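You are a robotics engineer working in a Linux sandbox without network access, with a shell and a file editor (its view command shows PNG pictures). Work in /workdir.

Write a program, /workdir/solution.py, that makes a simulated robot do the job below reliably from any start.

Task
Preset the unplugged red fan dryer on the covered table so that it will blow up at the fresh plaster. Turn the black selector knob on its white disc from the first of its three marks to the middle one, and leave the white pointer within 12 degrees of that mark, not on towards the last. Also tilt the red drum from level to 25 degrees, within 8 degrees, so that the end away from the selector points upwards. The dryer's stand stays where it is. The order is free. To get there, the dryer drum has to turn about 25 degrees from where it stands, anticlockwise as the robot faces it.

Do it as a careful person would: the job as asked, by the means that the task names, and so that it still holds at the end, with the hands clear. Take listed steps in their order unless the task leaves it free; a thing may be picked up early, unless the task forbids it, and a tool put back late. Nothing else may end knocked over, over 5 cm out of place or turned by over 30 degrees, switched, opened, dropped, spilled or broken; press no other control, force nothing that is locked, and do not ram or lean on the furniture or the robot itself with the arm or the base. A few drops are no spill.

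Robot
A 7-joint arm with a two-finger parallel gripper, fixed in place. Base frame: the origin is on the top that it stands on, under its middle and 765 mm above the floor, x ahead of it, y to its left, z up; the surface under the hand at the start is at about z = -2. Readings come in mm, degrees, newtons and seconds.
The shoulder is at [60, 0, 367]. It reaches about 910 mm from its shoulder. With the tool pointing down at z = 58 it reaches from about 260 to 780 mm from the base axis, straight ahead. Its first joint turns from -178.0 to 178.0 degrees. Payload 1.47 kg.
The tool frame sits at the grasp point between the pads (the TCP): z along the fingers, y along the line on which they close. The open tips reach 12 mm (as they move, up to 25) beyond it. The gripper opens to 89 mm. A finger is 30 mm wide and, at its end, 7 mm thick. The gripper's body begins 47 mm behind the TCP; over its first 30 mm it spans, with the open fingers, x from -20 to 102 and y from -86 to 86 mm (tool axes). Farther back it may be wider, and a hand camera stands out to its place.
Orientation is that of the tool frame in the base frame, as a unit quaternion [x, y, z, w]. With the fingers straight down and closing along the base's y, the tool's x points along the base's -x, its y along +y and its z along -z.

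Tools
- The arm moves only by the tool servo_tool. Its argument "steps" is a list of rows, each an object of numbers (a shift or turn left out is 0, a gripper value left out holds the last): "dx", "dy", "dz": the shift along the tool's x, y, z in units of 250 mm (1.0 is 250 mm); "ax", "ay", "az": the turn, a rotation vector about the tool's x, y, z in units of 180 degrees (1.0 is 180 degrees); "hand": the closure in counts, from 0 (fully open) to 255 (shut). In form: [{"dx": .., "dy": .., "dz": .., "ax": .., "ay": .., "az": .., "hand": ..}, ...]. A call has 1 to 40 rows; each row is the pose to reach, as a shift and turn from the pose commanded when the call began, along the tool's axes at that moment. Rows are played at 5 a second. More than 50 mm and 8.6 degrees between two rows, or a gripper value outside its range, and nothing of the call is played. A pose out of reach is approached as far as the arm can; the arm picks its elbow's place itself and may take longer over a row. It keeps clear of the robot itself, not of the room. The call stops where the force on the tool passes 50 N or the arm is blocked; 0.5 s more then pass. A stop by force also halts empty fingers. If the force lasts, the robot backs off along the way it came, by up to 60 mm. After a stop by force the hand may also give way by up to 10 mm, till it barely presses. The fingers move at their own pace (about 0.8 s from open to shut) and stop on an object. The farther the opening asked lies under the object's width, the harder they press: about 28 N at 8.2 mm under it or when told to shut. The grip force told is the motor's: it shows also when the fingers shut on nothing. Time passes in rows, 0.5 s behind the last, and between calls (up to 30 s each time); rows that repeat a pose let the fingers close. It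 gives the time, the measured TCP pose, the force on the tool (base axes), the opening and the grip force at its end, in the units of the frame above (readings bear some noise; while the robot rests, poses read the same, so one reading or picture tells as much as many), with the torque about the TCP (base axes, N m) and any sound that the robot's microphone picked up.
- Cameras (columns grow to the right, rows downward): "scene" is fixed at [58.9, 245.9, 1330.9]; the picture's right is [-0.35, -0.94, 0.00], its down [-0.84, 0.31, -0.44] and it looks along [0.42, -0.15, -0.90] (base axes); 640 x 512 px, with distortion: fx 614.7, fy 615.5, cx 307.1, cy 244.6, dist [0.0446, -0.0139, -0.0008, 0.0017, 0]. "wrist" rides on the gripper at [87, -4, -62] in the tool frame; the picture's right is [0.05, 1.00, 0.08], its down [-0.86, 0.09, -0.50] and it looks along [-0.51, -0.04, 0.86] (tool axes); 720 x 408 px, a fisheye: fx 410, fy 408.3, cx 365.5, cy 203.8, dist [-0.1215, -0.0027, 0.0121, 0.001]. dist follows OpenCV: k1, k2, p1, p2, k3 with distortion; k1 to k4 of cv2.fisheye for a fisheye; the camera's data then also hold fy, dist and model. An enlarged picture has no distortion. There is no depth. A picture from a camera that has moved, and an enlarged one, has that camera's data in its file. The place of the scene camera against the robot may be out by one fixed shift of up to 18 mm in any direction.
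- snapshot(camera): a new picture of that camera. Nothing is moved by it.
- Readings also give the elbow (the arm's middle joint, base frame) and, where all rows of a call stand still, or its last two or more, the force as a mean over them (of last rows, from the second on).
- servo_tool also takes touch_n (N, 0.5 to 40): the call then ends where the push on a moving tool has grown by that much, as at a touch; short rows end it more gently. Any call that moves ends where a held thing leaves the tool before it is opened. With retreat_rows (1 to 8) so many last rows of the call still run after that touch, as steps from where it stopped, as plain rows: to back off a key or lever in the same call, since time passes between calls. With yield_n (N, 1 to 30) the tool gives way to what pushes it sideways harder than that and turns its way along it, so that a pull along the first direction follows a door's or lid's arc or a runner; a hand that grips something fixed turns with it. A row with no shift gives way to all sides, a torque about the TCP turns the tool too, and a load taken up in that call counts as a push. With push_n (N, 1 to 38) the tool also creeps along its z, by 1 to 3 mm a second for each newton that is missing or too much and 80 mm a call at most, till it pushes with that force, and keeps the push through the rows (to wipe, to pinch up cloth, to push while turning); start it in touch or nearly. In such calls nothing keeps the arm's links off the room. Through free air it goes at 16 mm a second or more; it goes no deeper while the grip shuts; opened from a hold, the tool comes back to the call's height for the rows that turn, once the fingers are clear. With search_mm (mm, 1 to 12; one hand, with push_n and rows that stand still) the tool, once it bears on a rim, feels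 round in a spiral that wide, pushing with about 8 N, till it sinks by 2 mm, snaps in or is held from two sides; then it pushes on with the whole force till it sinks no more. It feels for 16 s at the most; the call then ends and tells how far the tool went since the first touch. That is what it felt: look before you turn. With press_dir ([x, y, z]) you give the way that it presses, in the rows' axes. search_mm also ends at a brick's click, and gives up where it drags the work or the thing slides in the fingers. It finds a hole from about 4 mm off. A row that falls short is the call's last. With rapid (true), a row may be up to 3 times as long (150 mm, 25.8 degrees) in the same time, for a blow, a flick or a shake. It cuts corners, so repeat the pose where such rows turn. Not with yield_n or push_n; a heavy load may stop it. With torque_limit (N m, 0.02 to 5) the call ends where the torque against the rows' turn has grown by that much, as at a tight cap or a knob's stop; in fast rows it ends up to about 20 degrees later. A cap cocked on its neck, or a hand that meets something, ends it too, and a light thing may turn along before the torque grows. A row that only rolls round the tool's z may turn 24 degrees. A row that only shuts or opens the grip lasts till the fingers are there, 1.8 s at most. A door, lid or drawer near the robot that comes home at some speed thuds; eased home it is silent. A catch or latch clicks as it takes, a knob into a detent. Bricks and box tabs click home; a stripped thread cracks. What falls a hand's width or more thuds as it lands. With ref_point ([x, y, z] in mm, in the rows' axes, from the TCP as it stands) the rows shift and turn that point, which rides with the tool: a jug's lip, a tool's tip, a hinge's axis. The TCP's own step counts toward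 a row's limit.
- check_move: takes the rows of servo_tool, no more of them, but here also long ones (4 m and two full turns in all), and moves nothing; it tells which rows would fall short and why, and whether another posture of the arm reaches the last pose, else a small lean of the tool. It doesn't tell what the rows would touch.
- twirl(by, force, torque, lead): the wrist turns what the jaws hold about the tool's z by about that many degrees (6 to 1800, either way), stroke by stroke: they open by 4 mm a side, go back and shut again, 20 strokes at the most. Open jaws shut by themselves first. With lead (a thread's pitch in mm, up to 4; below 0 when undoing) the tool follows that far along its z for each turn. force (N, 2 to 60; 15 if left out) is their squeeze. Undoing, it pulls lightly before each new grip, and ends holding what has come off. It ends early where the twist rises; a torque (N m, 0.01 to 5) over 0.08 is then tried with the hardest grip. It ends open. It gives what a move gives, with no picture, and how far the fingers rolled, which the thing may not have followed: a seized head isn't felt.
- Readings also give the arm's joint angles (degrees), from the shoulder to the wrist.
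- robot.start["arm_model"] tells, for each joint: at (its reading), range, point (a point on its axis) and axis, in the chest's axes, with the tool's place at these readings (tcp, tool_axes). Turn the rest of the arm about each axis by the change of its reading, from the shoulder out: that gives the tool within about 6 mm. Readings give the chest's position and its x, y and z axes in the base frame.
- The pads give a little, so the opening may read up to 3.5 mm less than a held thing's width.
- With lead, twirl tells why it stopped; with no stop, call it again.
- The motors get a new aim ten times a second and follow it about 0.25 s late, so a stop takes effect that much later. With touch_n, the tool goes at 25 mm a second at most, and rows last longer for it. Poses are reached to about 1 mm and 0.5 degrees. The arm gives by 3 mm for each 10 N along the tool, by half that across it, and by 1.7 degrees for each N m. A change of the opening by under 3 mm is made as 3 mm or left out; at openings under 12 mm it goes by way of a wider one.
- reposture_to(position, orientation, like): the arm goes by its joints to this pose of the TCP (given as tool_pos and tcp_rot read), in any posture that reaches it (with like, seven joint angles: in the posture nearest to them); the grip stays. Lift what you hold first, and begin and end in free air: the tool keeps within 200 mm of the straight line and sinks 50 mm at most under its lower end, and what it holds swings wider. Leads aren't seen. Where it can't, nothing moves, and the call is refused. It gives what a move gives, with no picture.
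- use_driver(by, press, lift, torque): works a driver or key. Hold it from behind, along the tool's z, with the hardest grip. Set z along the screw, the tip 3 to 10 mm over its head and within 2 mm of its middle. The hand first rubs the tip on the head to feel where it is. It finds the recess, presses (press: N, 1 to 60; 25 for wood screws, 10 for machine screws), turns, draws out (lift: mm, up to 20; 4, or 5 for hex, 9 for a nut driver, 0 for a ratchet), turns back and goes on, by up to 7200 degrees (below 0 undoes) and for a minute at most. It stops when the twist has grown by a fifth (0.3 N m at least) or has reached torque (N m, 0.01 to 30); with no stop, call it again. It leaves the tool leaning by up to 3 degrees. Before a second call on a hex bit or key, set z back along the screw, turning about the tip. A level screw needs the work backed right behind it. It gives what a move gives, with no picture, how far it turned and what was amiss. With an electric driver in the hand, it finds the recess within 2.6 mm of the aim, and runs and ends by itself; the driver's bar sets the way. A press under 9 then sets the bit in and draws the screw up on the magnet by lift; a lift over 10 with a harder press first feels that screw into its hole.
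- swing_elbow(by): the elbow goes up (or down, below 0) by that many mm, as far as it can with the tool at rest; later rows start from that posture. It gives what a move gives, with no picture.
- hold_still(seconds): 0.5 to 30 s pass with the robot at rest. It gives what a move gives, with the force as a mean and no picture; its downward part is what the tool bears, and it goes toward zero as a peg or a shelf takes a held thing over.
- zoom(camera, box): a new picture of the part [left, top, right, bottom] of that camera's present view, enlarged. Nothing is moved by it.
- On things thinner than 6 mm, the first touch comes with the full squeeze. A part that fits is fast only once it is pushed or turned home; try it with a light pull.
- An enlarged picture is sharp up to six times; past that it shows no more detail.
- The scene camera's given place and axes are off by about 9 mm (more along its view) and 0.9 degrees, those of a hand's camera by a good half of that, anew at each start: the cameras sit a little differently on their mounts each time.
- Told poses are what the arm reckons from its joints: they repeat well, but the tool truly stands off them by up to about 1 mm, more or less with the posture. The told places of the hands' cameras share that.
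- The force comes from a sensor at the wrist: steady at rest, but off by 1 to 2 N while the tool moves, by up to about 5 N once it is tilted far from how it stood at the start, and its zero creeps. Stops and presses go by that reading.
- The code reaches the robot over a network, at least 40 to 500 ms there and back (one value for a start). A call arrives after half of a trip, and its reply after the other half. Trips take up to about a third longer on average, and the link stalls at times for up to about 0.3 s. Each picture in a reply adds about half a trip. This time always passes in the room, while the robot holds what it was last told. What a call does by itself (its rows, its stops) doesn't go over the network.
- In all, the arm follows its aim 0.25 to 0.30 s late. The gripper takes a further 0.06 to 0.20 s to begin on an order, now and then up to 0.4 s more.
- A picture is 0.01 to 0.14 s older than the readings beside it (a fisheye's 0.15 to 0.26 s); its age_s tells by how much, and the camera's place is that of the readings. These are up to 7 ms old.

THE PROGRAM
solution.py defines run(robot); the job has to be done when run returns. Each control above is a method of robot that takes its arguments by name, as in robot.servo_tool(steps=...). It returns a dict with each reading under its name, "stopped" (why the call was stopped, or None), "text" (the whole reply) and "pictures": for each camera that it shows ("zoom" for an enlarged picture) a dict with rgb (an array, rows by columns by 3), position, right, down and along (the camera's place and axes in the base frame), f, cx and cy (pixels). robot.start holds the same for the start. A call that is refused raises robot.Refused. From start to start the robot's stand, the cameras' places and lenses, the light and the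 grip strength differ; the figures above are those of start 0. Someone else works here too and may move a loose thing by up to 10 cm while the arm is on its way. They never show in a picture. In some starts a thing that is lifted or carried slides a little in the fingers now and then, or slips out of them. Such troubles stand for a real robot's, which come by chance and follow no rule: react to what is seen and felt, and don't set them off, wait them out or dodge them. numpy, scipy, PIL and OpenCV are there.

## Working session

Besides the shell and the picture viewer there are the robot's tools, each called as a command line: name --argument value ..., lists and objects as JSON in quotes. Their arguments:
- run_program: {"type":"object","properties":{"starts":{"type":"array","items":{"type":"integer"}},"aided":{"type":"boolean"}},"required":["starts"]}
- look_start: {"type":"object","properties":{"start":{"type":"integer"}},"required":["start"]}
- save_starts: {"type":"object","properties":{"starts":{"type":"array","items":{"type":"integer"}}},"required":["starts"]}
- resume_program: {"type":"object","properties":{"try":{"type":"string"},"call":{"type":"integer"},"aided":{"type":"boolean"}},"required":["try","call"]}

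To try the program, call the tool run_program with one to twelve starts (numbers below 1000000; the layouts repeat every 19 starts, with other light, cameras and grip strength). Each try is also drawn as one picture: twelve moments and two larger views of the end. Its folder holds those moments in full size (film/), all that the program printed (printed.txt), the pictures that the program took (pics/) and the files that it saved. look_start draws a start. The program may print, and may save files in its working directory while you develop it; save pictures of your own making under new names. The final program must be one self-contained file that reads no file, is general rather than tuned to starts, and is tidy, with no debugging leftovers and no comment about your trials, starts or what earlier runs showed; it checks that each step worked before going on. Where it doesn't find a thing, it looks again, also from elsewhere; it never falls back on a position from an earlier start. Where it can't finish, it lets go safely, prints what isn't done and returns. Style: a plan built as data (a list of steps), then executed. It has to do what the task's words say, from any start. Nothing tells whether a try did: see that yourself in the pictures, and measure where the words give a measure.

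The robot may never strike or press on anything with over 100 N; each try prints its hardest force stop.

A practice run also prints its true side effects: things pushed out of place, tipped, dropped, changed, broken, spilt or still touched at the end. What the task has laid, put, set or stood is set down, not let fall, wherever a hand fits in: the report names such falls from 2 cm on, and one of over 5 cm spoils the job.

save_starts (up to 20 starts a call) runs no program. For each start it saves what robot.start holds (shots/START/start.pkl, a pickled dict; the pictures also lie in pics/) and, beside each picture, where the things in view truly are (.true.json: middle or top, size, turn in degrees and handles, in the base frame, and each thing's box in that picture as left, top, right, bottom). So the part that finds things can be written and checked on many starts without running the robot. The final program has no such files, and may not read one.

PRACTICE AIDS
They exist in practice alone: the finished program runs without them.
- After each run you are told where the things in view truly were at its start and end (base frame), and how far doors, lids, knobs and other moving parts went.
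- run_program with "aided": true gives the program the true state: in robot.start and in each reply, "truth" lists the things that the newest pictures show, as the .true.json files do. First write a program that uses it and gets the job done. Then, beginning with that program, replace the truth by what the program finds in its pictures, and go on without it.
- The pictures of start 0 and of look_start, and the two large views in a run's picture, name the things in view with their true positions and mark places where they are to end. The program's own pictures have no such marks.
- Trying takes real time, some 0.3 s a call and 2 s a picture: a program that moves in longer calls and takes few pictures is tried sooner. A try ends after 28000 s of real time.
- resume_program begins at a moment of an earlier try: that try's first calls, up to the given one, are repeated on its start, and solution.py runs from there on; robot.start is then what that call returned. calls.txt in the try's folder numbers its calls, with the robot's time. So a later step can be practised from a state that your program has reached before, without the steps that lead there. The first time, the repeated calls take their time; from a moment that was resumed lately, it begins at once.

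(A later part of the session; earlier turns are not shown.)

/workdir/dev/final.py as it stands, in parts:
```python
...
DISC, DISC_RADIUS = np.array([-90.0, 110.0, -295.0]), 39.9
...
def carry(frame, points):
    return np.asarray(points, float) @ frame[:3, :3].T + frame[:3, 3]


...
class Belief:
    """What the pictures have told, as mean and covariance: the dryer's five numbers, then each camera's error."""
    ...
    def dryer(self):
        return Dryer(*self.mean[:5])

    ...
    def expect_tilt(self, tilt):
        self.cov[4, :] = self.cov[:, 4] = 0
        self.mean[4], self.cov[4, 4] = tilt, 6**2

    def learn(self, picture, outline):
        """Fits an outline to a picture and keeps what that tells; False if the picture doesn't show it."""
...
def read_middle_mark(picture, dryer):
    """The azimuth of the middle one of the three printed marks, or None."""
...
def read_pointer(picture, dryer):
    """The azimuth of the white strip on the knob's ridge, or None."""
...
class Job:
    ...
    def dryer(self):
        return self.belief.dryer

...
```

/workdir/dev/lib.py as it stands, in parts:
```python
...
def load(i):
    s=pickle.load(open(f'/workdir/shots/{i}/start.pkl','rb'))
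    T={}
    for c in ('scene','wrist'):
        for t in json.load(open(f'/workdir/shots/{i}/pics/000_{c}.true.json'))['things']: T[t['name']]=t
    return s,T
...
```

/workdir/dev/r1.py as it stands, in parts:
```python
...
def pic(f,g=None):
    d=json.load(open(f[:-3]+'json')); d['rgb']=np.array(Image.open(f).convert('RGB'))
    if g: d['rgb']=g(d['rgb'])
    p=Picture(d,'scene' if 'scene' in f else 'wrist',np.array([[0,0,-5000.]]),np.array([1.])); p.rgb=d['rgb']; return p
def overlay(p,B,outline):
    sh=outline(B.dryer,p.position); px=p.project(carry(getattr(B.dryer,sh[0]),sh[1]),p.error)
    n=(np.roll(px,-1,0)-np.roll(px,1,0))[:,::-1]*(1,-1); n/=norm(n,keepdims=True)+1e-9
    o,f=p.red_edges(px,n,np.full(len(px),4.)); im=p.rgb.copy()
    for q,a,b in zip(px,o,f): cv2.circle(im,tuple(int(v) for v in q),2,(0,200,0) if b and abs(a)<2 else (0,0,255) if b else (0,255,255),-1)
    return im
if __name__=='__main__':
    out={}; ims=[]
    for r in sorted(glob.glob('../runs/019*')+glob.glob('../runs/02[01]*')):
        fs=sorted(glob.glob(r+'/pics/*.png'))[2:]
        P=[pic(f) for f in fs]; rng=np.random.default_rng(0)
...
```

```bash
cd /workdir/dev && cat > r2.py <<'E'
from r1 import *
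C=pickle.load(open('r1.pkl','rb'))
fit=Belief.fit; best=[]
def fit2(s,p,o,z):
    r=fit(s,p,o,z); best.append(r[0]); return r
Belief.fit=fit2
def mont(ims,n,w,name='a.png'):
    ims=[cv2.resize(i,(w,int(w*i.shape[0]/i.shape[1])),interpolation=cv2.INTER_AREA) for i in ims]; h=max(i.shape[0] for i in ims)
    W=np.zeros((h*((len(ims)+n-1)//n),w*n,3),np.uint8)
    for k,i in enumerate(ims): W[h*(k//n):h*(k//n)+i.shape[0],w*(k%n):w*(k%n)+w]=i
    Image.fromarray(W).save(name)
def replay(r,g=None):
    fs=sorted(glob.glob(r+'/pics/*.png'))[4:]; rng=np.random.default_rng(0)
    B=Belief(*C[r][[0,1,3,4]],rng); row=[]; ims={}
    for name,k,o in (('drum',0,drum_outline),('front',2,disc_outline),('side',4,disc_outline),('close',6,disc_outline),('check',8,disc_outline),('handle',9,drum_outline),('tilted',10,drum_outline)):
        p=pic(fs[k],g); best.clear()
        if name=='tilted': B.expect_tilt(25)
        ok=B.learn(p,o); row.append('%s %d'%(name,100*max(best))); ims[name]=overlay(p,B,o)
        if name in('side','check'): row.append(str([None if v is None else round(float(v),1) for v in (read_middle_mark(p,B.dryer),read_pointer(p,B.dryer))]))
        if name in ('side','close'): row.append(str(carry(B.dryer.stand,DISC+9.6*Z)))
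    return row,ims
if __name__=='__main__':
    A=[]
    for r in C:
        row,ims=replay(r); print(r[8:],*row,flush=True); A.append(ims)
    mont([a['close'] for a in A[-12:]],4,400); mont([a['side'] for a in A],6,260,'b.png')
E
timeout 560 python3 r2.py
```

```text
019_start0 drum 82 front 95 side 96 [90.7, 159.7] [376.7 263.7 133.8] close 82 [376.3 263.9 133.1] check 95 [90.7, 92.0] handle 91 tilted 90
019_start53 drum 82 front 95 side 95 [90.7, 159.6] [337.4 340.2 126.1] close 75 [337.1 340.  127.1] check 96 [90.6, 91.5] handle 91 tilted 87
019_start9 drum 82 front 96 side 95 [90.4, 159.5] [312.1 428.9 124.8] close 78 [312.  429.1 124.9] check 96 [90.3, 91.2] handle 83 tilted 86
020_start100 drum 69 front 95 side 96 [90.4, 159.6] [396.7 266.3 122. ] close 82 [396.5 266.4 123.3] check 96 [90.3, 90.4] handle 93 tilted 88
020_start101 drum 85 front 95 side 95 [91.1, 160.2] [459.6 166.3 131.8] close 76 [459.1 166.3 131.6] check 95 [91.1, 91.7] handle 93 tilted 91
020_start102 drum 81 front 95 side 95 [90.9, 159.8] [548.5 -18.7 131.4] close 76 [548.7 -18.6 130.7] check 96 [90.8, 91.5] handle 94 tilted 92
020_start103 drum 79 front 96 side 95 [90.8, 159.5] [403.5 225.2 128.8] close 78 [403.3 225.  127.3] check 96 [90.6, 91.7] handle 93 tilted 91
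020_start104 drum 83 front 95 side 96 [90.7, 159.6] [313.1 430.4 126.2] close 82 [312.9 430.3 124.9] check 95 [90.7, 91.5] handle 91 tilted 90
020_start95 drum 83 front 95 side 95 [91.2, 159.8] [378.  265.5 129.2] close 77 [377.5 265.4 130.9] check 95 [91.2, 91.8] handle 91 tilted 91
020_start96 drum 79 front 95 side 96 [91.1, 160.1] [462.2 -97.8 129.8] close 81 [462.  -97.6 130.8] check 95 [91.2, 92.0] handle 91 tilted 87
020_start97 drum 80 front 95 side 95 [90.3, 159.6] [394.1 294.5 123.6] close 81 [393.8 294.5 126.1] check 96 [90.4, 90.3] handle 85 tilted 88
020_start98 drum 80 front 95 side 95 [91.0, 159.6] [407.2 357.9 125.8] close 82 [407.1 357.8 125.6] check 96 [91.1, 91.5] handle 90 tilted 89
020_start99 drum 87 front 95 side 95 [90.5, 159.7] [383.4 410.7 137.2] close 78 [382.9 411.  131.9] check 95 [90.3, 90.9] handle 91 tilted 95
021_start105 drum 75 front 95 side 95 [90.3, 159.5] [ 459.8 -104.9  127.4] close 81 [ 459.6 -105.   129.6] check 96 [90.2, 90.9] handle 92 tilted 90
021_start106 drum 86 front 95 side 95 [90.6, 159.8] [523.8  27.  131.8] close 81 [523.9  27.4 128.6] check 95 [90.7, 91.7] handle 93 tilted 94
021_start107 drum 83 front 95 side 95 [90.7, 159.8] [393.6 296.5 129.8] close 76 [393.3 296.5 128.2] check 95 [90.6, 91.4] handle 94 tilted 91
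021_start108 drum 85 front 95 side 96 [90.6, 159.6] [ 338.2 -326.   129.4] close 81 [ 338.4 -325.7  124.9] check 95 [90.7, 91.6] handle 87 tilted 91
021_start109 drum 85 front 95 side 95 [90.4, 159.7] [551.  -40.9 129.5] close 80 [550.8 -40.5 126.3] check 95 [90.4, 91.4] handle 90 tilted 87
021_start110 drum 81 front 95 side 96 [91.2, 159.7] [338.8 338.  125.9] close 80 [338.2 338.5 125.7] check 95 [90.3, 91.7] handle 91 tilted 90
021_start111 drum 84 front 95 side 96 [91.2, 159.7] [419.  268.9 124.6] close 77 [418.5 268.9 124.6] check 95 [90.7, 91.8] handle 93 tilted 85
021_start112 drum 84 front 95 side 96 [91.1, 159.8] [452.3 337.4 128. ] close 56 [451.8 337.7 129.2] check 95 [91.1, 92.0] handle 95 tilted 92
021_start113 drum 74 front 95 side 95 [90.7, 159.7] [388.2 288.3 129.5] close 62 [388.2 288.6 128.2] check 96 [90.6, 91.3] handle 69 tilted 78
```

View /workdir/dev/a.png

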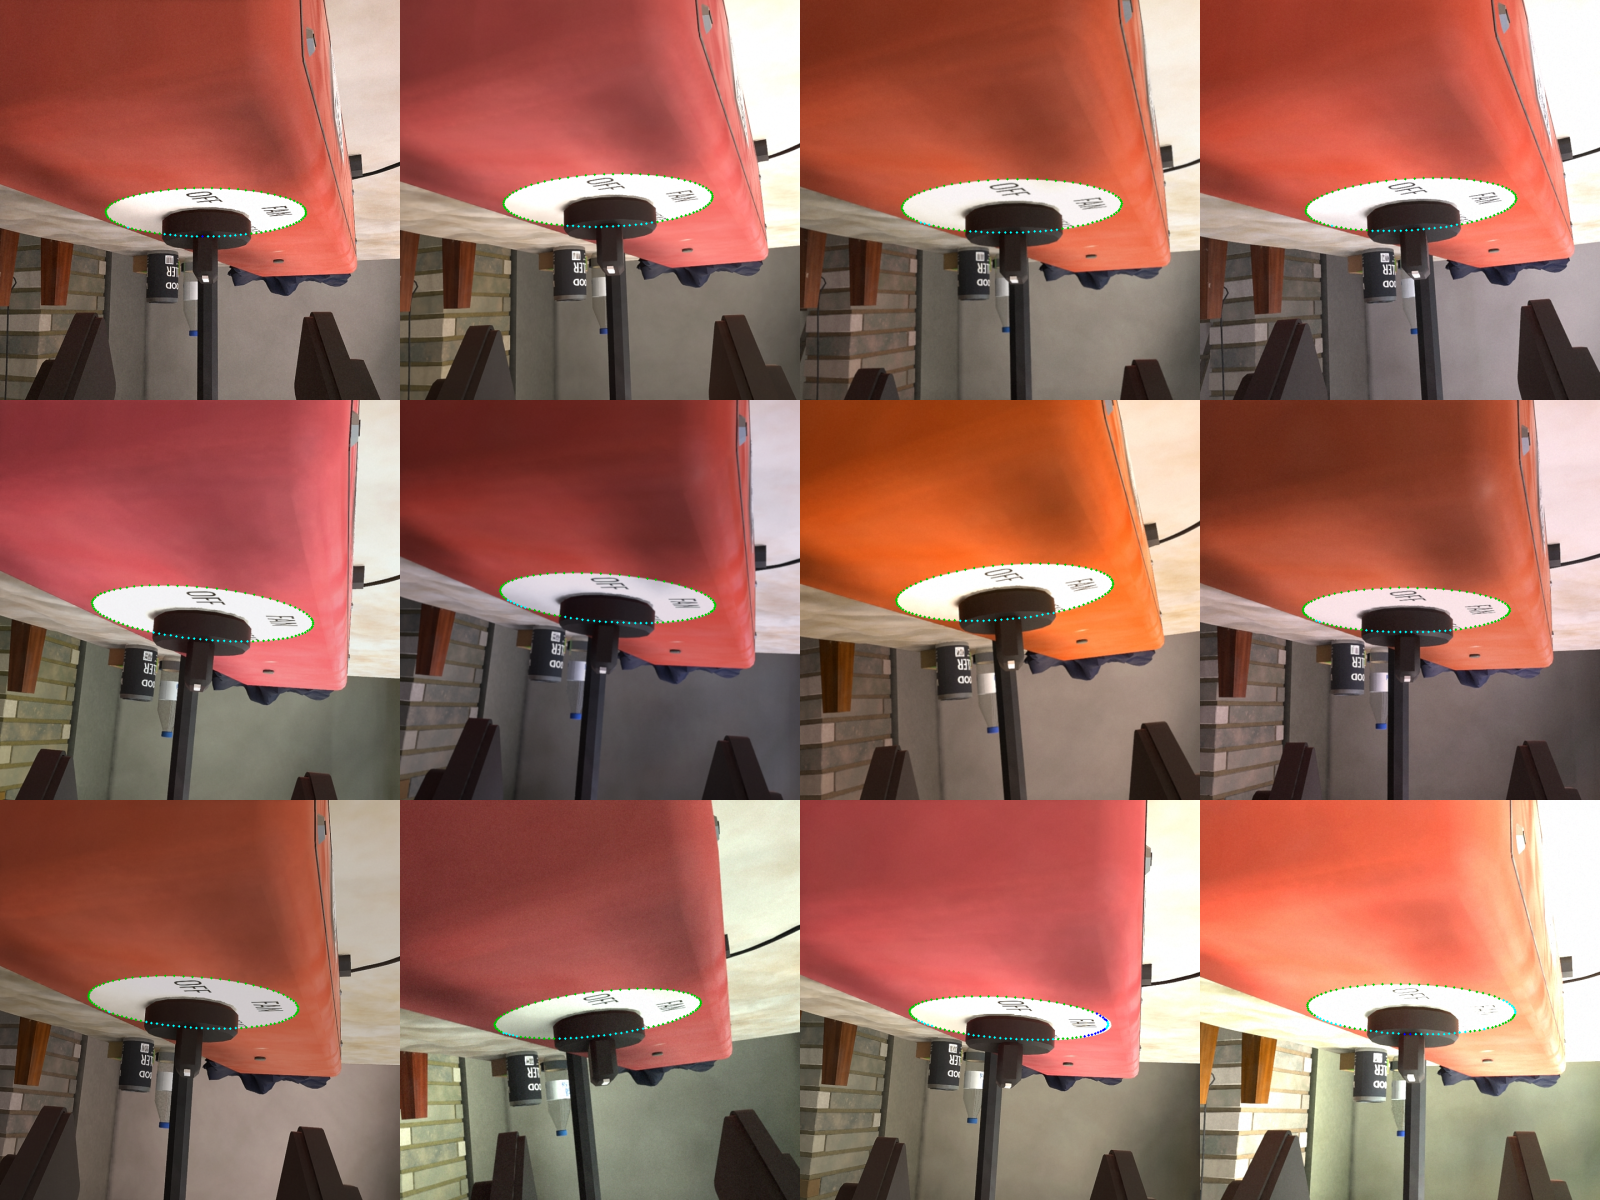

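View /workdir/dev/b.png

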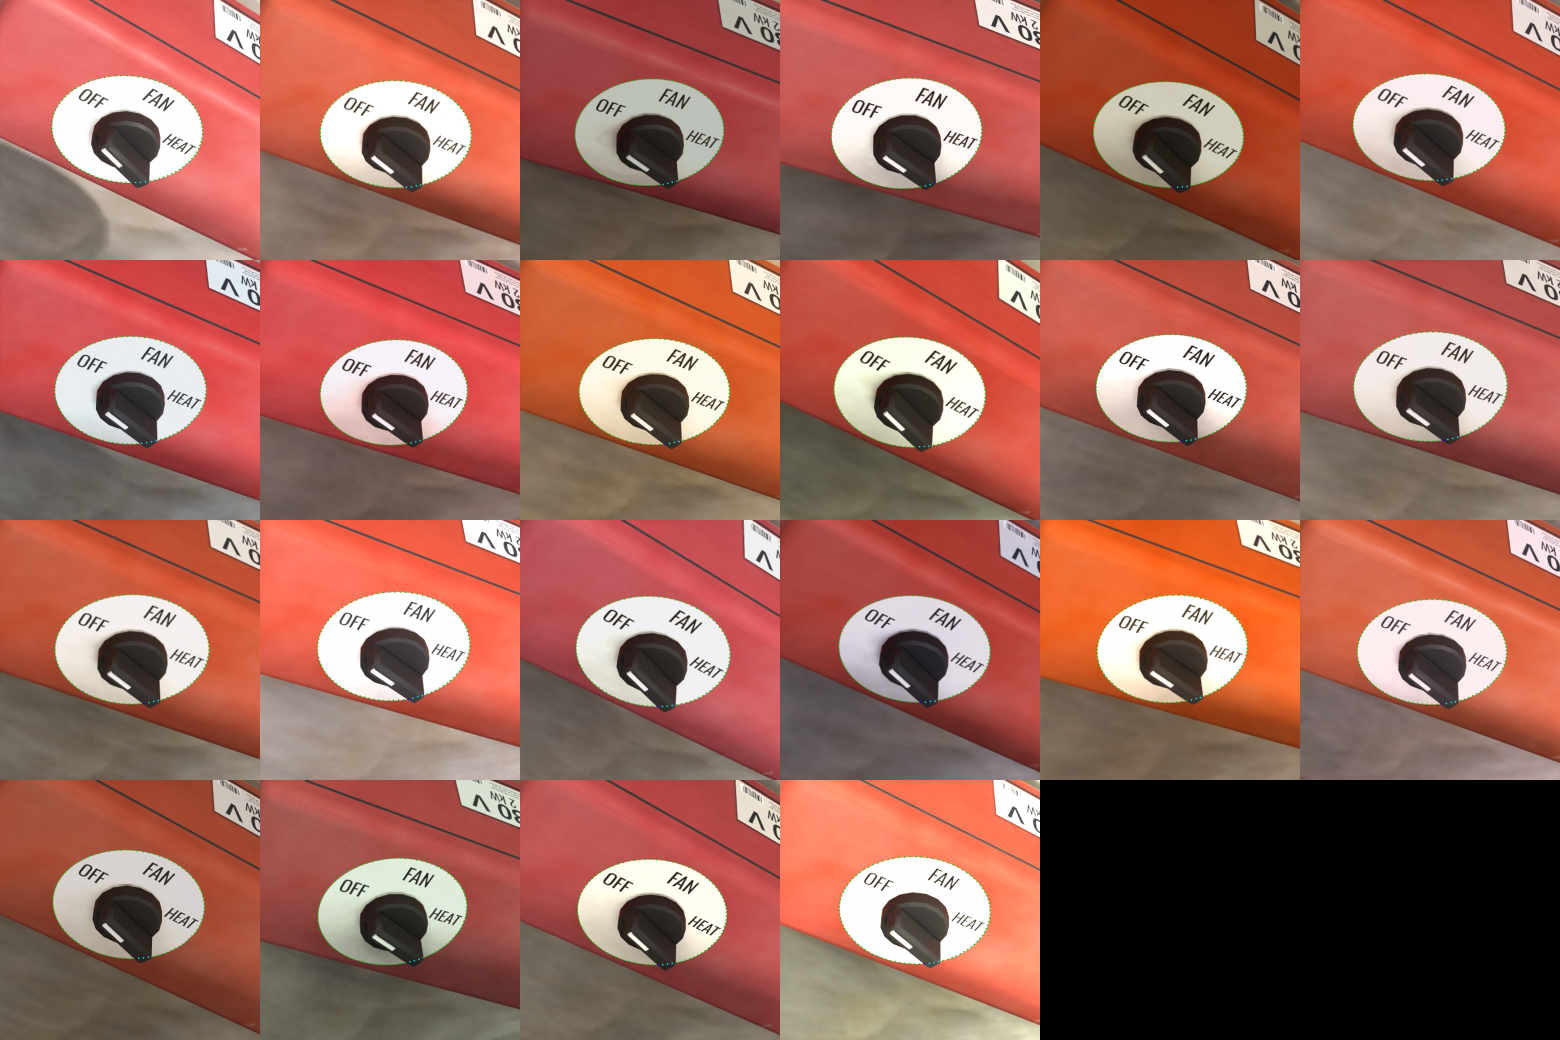

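```bash
cd /workdir/dev && nproc && cat > r3.py <<'E'
from r2 import *
from multiprocessing import Pool
def gain(*k): return lambda im: np.clip(im*np.array(k),0,255).astype(np.uint8)
def noisy(im): return np.clip(cv2.GaussianBlur(im,(0,0),1.2)+np.random.default_rng(0).normal(0,7,im.shape),0,255).astype(np.uint8)
G={'x1.0':gain(1),'x1.2':gain(1.2),'x1.4':gain(1.4),'x0.5':gain(.5),'green':gain(.9,1.08,1),'blue':gain(.88,1,1.15),'warm':gain(1.15,1,.85),'noisy':noisy}
def job(a):
    r,g=a; row,_=replay(r,G[g]); return r[12:]+' '+g+' '+' '.join(row)
if __name__=='__main__':
    R=[r for r in C if r.split('start')[1] in ('113','112','108','0','9','111','101')]
    with Pool(4) as p:
        for s in p.imap(job,[(r,g) for r in R for g in G]): print(s,flush=True)
E
OMP_NUM_THREADS=1 timeout 560 python3 r3.py
```

```text
2
start0 x1.0 drum 82 front 95 side 96 [90.7, 159.7] [376.7 263.7 133.8] close 82 [376.3 263.9 133.1] check 95 [90.7, 92.0] handle 91 tilted 90
start0 x1.2 drum 80 front 95 side 96 [91.0, 159.7] [376.6 263.8 133.7] close 83 [376.3 264.1 133.5] check 95 [90.8, 91.9] handle 73 tilted 85
start0 x1.4 drum 78 front 92 side 96 [90.3, 159.7] [376.6 264.2 133.7] close 81 [376.4 264.3 133.8] check 94 [90.4, 92.1] handle 56 tilted 77
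start0 x0.5 drum 82 front 95 side 96 [90.7, 159.7] [376.7 263.7 133.7] close 80 [376.4 263.9 133.1] check 95 [90.7, 92.0] handle 91 tilted 90
start0 green drum 80 front 95 side 96 [90.7, 159.8] [376.7 263.8 133.5] close 76 [376.4 264.1 133.3] check 95 [90.7, 91.8] handle 74 tilted 83
start0 blue drum 80 front 95 side 96 [90.7, 159.9] [376.7 263.9 133.5] close 76 [376.4 264.2 133.4] check 95 [90.7, 91.8] handle 63 tilted 80
start0 warm drum 81 front 95 side 96 [90.6, 159.8] [376.6 263.6 133.9] close 84 [376.3 263.8 133.3] check 95 [90.7, 91.9] handle 87 tilted 91
start0 noisy drum 81 front 95 side 96 [90.7, 159.8] [376.9 263.7 133.9] close 83 [376.5 263.9 133.1] check 95 [90.4, 92.0] handle 90 tilted 90
start9 x1.0 drum 82 front 96 side 95 [90.4, 159.5] [312.1 428.9 124.8] close 78 [312.  429.1 124.9] check 96 [90.3, 91.2] handle 83 tilted 86
start9 x1.2 drum 82 front 96 side 95 [90.4, 159.4] [312.1 428.6 124.8] close 80 [311.8 428.8 125. ] check 96 [90.4, 90.7] handle 85 tilted 86
start9 x1.4 drum 86 front 96 side 95 [90.3, 159.6] [312.2 428.7 124.5] close 78 [311.9 428.9 125. ] check 96 [90.6, 91.1] handle 85 tilted 83
start9 x0.5 drum 82 front 96 side 95 [90.4, 159.5] [312.1 428.9 124.8] close 74 [312.  429.2 124.8] check 96 [90.3, 90.9] handle 83 tilted 86
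start9 green drum 82 front 96 side 95 [90.3, 159.4] [312.  428.9 124.8] close 74 [311.8 429.1 124.9] check 96 [90.4, 91.1] handle 83 tilted 87
start9 blue drum 82 front 96 side 95 [90.3, 159.5] [312.1 429.  124.8] close 73 [311.9 429.2 124.6] check 96 [90.4, 91.2] handle 75 tilted 75
start9 warm drum 82 front 95 side 95 [90.4, 159.7] [312.1 429.3 124.8] close 84 [311.9 429.5 124.7] check 96 [90.7, 91.7] handle 86 tilted 90
start9 noisy drum 80 front 96 side 96 [90.1, 158.8] [311.7 428.7 124.2] close 76 [311.6 429.  125.1] check 95 [90.1, 90.4] handle 80 tilted 82
start101 x1.0 drum 85 front 95 side 95 [91.1, 160.2] [459.6 166.3 131.8] close 76 [459.1 166.3 131.6] check 95 [91.1, 91.7] handle 93 tilted 91
start101 x1.2 drum 85 front 95 side 95 [91.1, 160.2] [459.6 166.3 131.8] close 77 [459.2 166.3 131.6] check 95 [91.1, 91.7] handle 93 tilted 91
start101 x1.4 drum 84 front 95 side 95 [91.0, 160.0] [459.5 166.2 131.8] close 77 [459.1 166.2 131.7] check 95 [91.2, 91.6] handle 93 tilted 91
start101 x0.5 drum 83 front 95 side 95 [91.1, 160.2] [459.6 166.3 131.9] close 75 [459.2 166.4 131.6] check 95 [91.0, 91.7] handle 93 tilted 91
start101 green drum 85 front 95 side 95 [91.1, 160.1] [459.6 166.2 131.8] close 73 [459.1 166.3 131.5] check 95 [91.2, 91.7] handle 92 tilted 87
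start101 blue drum 85 front 95 side 95 [91.0, 160.0] [459.6 166.2 132.1] close 74 [459.2 166.2 131.6] check 95 [91.2, 91.5] handle 92 tilted 90
start101 warm drum 83 front 95 side 95 [90.8, 160.3] [459.6 166.5 131.8] close 82 [459.2 166.4 131.7] check 95 [90.8, 91.8] handle 92 tilted 91
start101 noisy drum 82 front 94 side 96 [91.0, 160.3] [459.7 166.4 131.7] close 80 [459.3 166.4 131.8] check 94 [91.2, 91.6] handle 92 tilted 85
start108 x1.0 drum 85 front 95 side 96 [90.6, 159.6] [ 338.2 -326.   129.4] close 81 [ 338.4 -325.7  124.9] check 95 [90.7, 91.6] handle 87 tilted 91
start108 x1.2 drum 84 front 95 side 96 [90.6, 159.6] [ 338.1 -325.9  129.5] close 81 [ 338.4 -325.5  125.2] check 95 [90.9, 91.2] handle 67 tilted 82
start108 x1.4 drum 81 front 95 side 96 [90.2, 159.5] [ 338.4 -325.8  129.4] close 82 [ 338.6 -325.5  125.4] check 95 [90.3, 90.7] handle 57 tilted 76
start108 x0.5 drum 84 front 95 side 96 [90.6, 159.6] [ 338.1 -326.   129.3] close 81 [ 338.3 -325.7  124.9] check 95 [90.8, 91.6] handle 88 tilted 91
start108 green drum 85 front 95 side 96 [90.7, 159.6] [ 338.3 -326.   129.3] close 81 [ 338.5 -325.7  124.8] check 95 [90.7, 91.2] handle 65 tilted 81
start108 blue drum 85 front 95 side 96 [90.6, 159.5] [ 338.1 -326.   129.5] close 81 [ 338.3 -325.7  124.8] check 95 [90.7, 91.1] handle 69 tilted 85
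start108 warm drum 85 front 95 side 96 [90.7, 159.7] [ 337.9 -325.9  129.7] close 81 [ 338.1 -325.6  124.9] check 95 [90.6, 91.5] handle 78 tilted 88
start108 noisy drum 83 front 94 side 95 [91.0, 159.8] [ 338.2 -326.2  129.4] close 82 [ 338.4 -325.9  125. ] check 96 [91.0, 91.9] handle 87 tilted 89
start111 x1.0 drum 84 front 95 side 96 [91.2, 159.7] [419.  268.9 124.6] close 77 [418.5 268.9 124.6] check 95 [90.7, 91.8] handle 93 tilted 85
start111 x1.2 drum 84 front 95 side 96 [90.7, 159.8] [419.1 268.9 124.4] close 78 [418.6 268.9 124.7] check 95 [90.7, 91.9] handle 92 tilted 85
start111 x1.4 drum 80 front 95 side 96 [90.2, 159.8] [419.2 269.  124.1] close 78 [418.6 269.1 124.7] check 95 [90.7, 91.8] handle 81 tilted 84
start111 x0.5 drum 81 front 95 side 96 [91.2, 159.7] [419.  268.8 124.5] close 73 [418.5 268.8 124.7] check 95 [90.7, 91.7] handle 93 tilted 85
start111 green drum 80 front 95 side 96 [90.7, 159.6] [419.  268.9 124.4] close 73 [418.5 268.9 124.4] check 95 [90.4, 91.8] handle 82 tilted 80
start111 blue drum 80 front 95 side 96 [90.7, 159.6] [419.  268.8 124.4] close 73 [418.5 268.9 124.3] check 95 [90.4, 91.8] handle 82 tilted 83
start111 warm drum 84 front 95 side 96 [91.0, 159.8] [418.9 268.7 124.9] close 82 [418.5 268.7 124.7] check 95 [91.1, 91.9] handle 93 tilted 85
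start111 noisy drum 81 front 93 side 96 [90.9, 159.7] [419.  268.9 124.8] close 76 [418.5 269.1 124.1] check 93 [90.6, 91.9] handle 91 tilted 81
start112 x1.0 drum 84 front 95 side 96 [91.1, 159.8] [452.3 337.4 128. ] close 56 [451.8 337.7 129.2] check 95 [91.1, 92.0] handle 95 tilted 92
start112 x1.2 drum 81 front 95 side 95 [90.7, 159.6] [452.2 337.6 128. ] close 63 [451.5 338.  128.3] check 95 [90.8, 92.0] handle 92 tilted 92
start112 x1.4 drum 75 front 95 side 95 [90.4, 159.8] [452.3 338.  128.3] close 75 [451.5 338.5 126.5] check 95 [90.6, 91.8] handle 91 tilted 91
start112 x0.5 drum 85 front 95 side 95 [91.1, 159.8] [452.3 337.4 128.1] close 54 [451.7 337.7 129.2] check 95 [91.1, 91.9] handle 95 tilted 92
start112 green drum 84 front 95 side 95 [90.6, 159.7] [452.4 337.6 128.1] close 48 [452.4 337.6 128.1] check 95 [90.7, 92.0] handle 95 tilted 92
start112 blue drum 81 front 95 side 95 [90.6, 159.7] [452.4 337.7 127.9] close 48 [452.4 337.7 127.9] check 95 [90.7, 92.0] handle 92 tilted 91
start112 warm drum 81 front 95 side 95 [91.1, 159.8] [452.  337.2 128. ] close 62 [451.5 337.5 129.2] check 95 [91.1, 91.8] handle 95 tilted 92
start112 noisy drum 82 front 94 side 96 [91.2, 159.7] [452.3 337.4 128.1] close 53 [451.9 337.7 129.3] check 95 [91.1, 91.8] handle 94 tilted 91
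start113 x1.0 drum 74 front 95 side 95 [90.7, 159.7] [388.2 288.3 129.5] close 62 [388.2 288.6 128.2] check 96 [90.6, 91.3] handle 69 tilted 78
start113 x1.2 drum 68 front 95 side 96 [90.7, 159.9] [388.6 288.7 129.2] close 23 [388.6 288.7 129.2] check 96 [90.8, 91.8] handle 52 tilted 73
start113 x1.4 drum 63 front 66 side 84 [91.4, 160.2] [389.  289.4 129.1] close 1 [389.  289.4 129.1] check 84 [91.3, 92.0] handle 47 tilted 58
start113 x0.5 drum 74 front 95 side 95 [90.4, 159.7] [388.2 288.3 129.5] close 47 [388.2 288.3 129.5] check 96 [90.6, 91.3] handle 59 tilted 79
start113 green drum 66 front 95 side 95 [90.9, 159.9] [388.5 288.6 129.2] close 21 [388.5 288.6 129.2] check 96 [90.8, 91.6] handle 58 tilted 75
start113 blue drum 70 front 95 side 95 [90.6, 159.7] [388.2 288.3 129.6] close 26 [388.2 288.3 129.6] check 96 [90.5, 91.4] handle 58 tilted 76
start113 warm drum 74 front 95 side 95 [90.6, 159.7] [388.2 288.1 129.8] close 67 [388.1 288.4 128.3] check 96 [90.6, 91.3] handle 67 tilted 80
start113 noisy drum 73 front 95 side 95 [90.3, 159.6] [388.1 288.6 129.6] close 54 [388.2 288.9 128.1] check 96 [90.5, 91.2] handle 65 tilted 77
```

```bash
cd /workdir/dev && cat > r4.py <<'E'
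from r2 import *
r='../runs/021_start112'
row,ims=replay(r); a=ims['close'][330:480,170:600]
row,ims=replay('../runs/021_start113'); b=ims['close'][300:450,170:600]
Image.fromarray(np.vstack([cv2.resize(np.vstack([a,b]),None,fx=3,fy=3,interpolation=cv2.INTER_CUBIC),cv2.resize(ims['handle'],(1290,731))])).save('a.png')
im=np.array(Image.open('../runs/021_start113/pics/048_zoom.png')); print(im[378,560:590:4],im[345,480:540:10])
E
timeout 200 python3 r4.py
```

```text
[[254 255 255]
 [255 254 251]
 [250 201 156]
 [255 201 152]
 [251 194 145]
 [255 207 158]
 [255 211 160]
 [253 210 159]] [[255 255 255]
 [255 255 252]
 [230 177 148]
 [255 176 131]
 [255 178 133]
 [255 178 135]]
```

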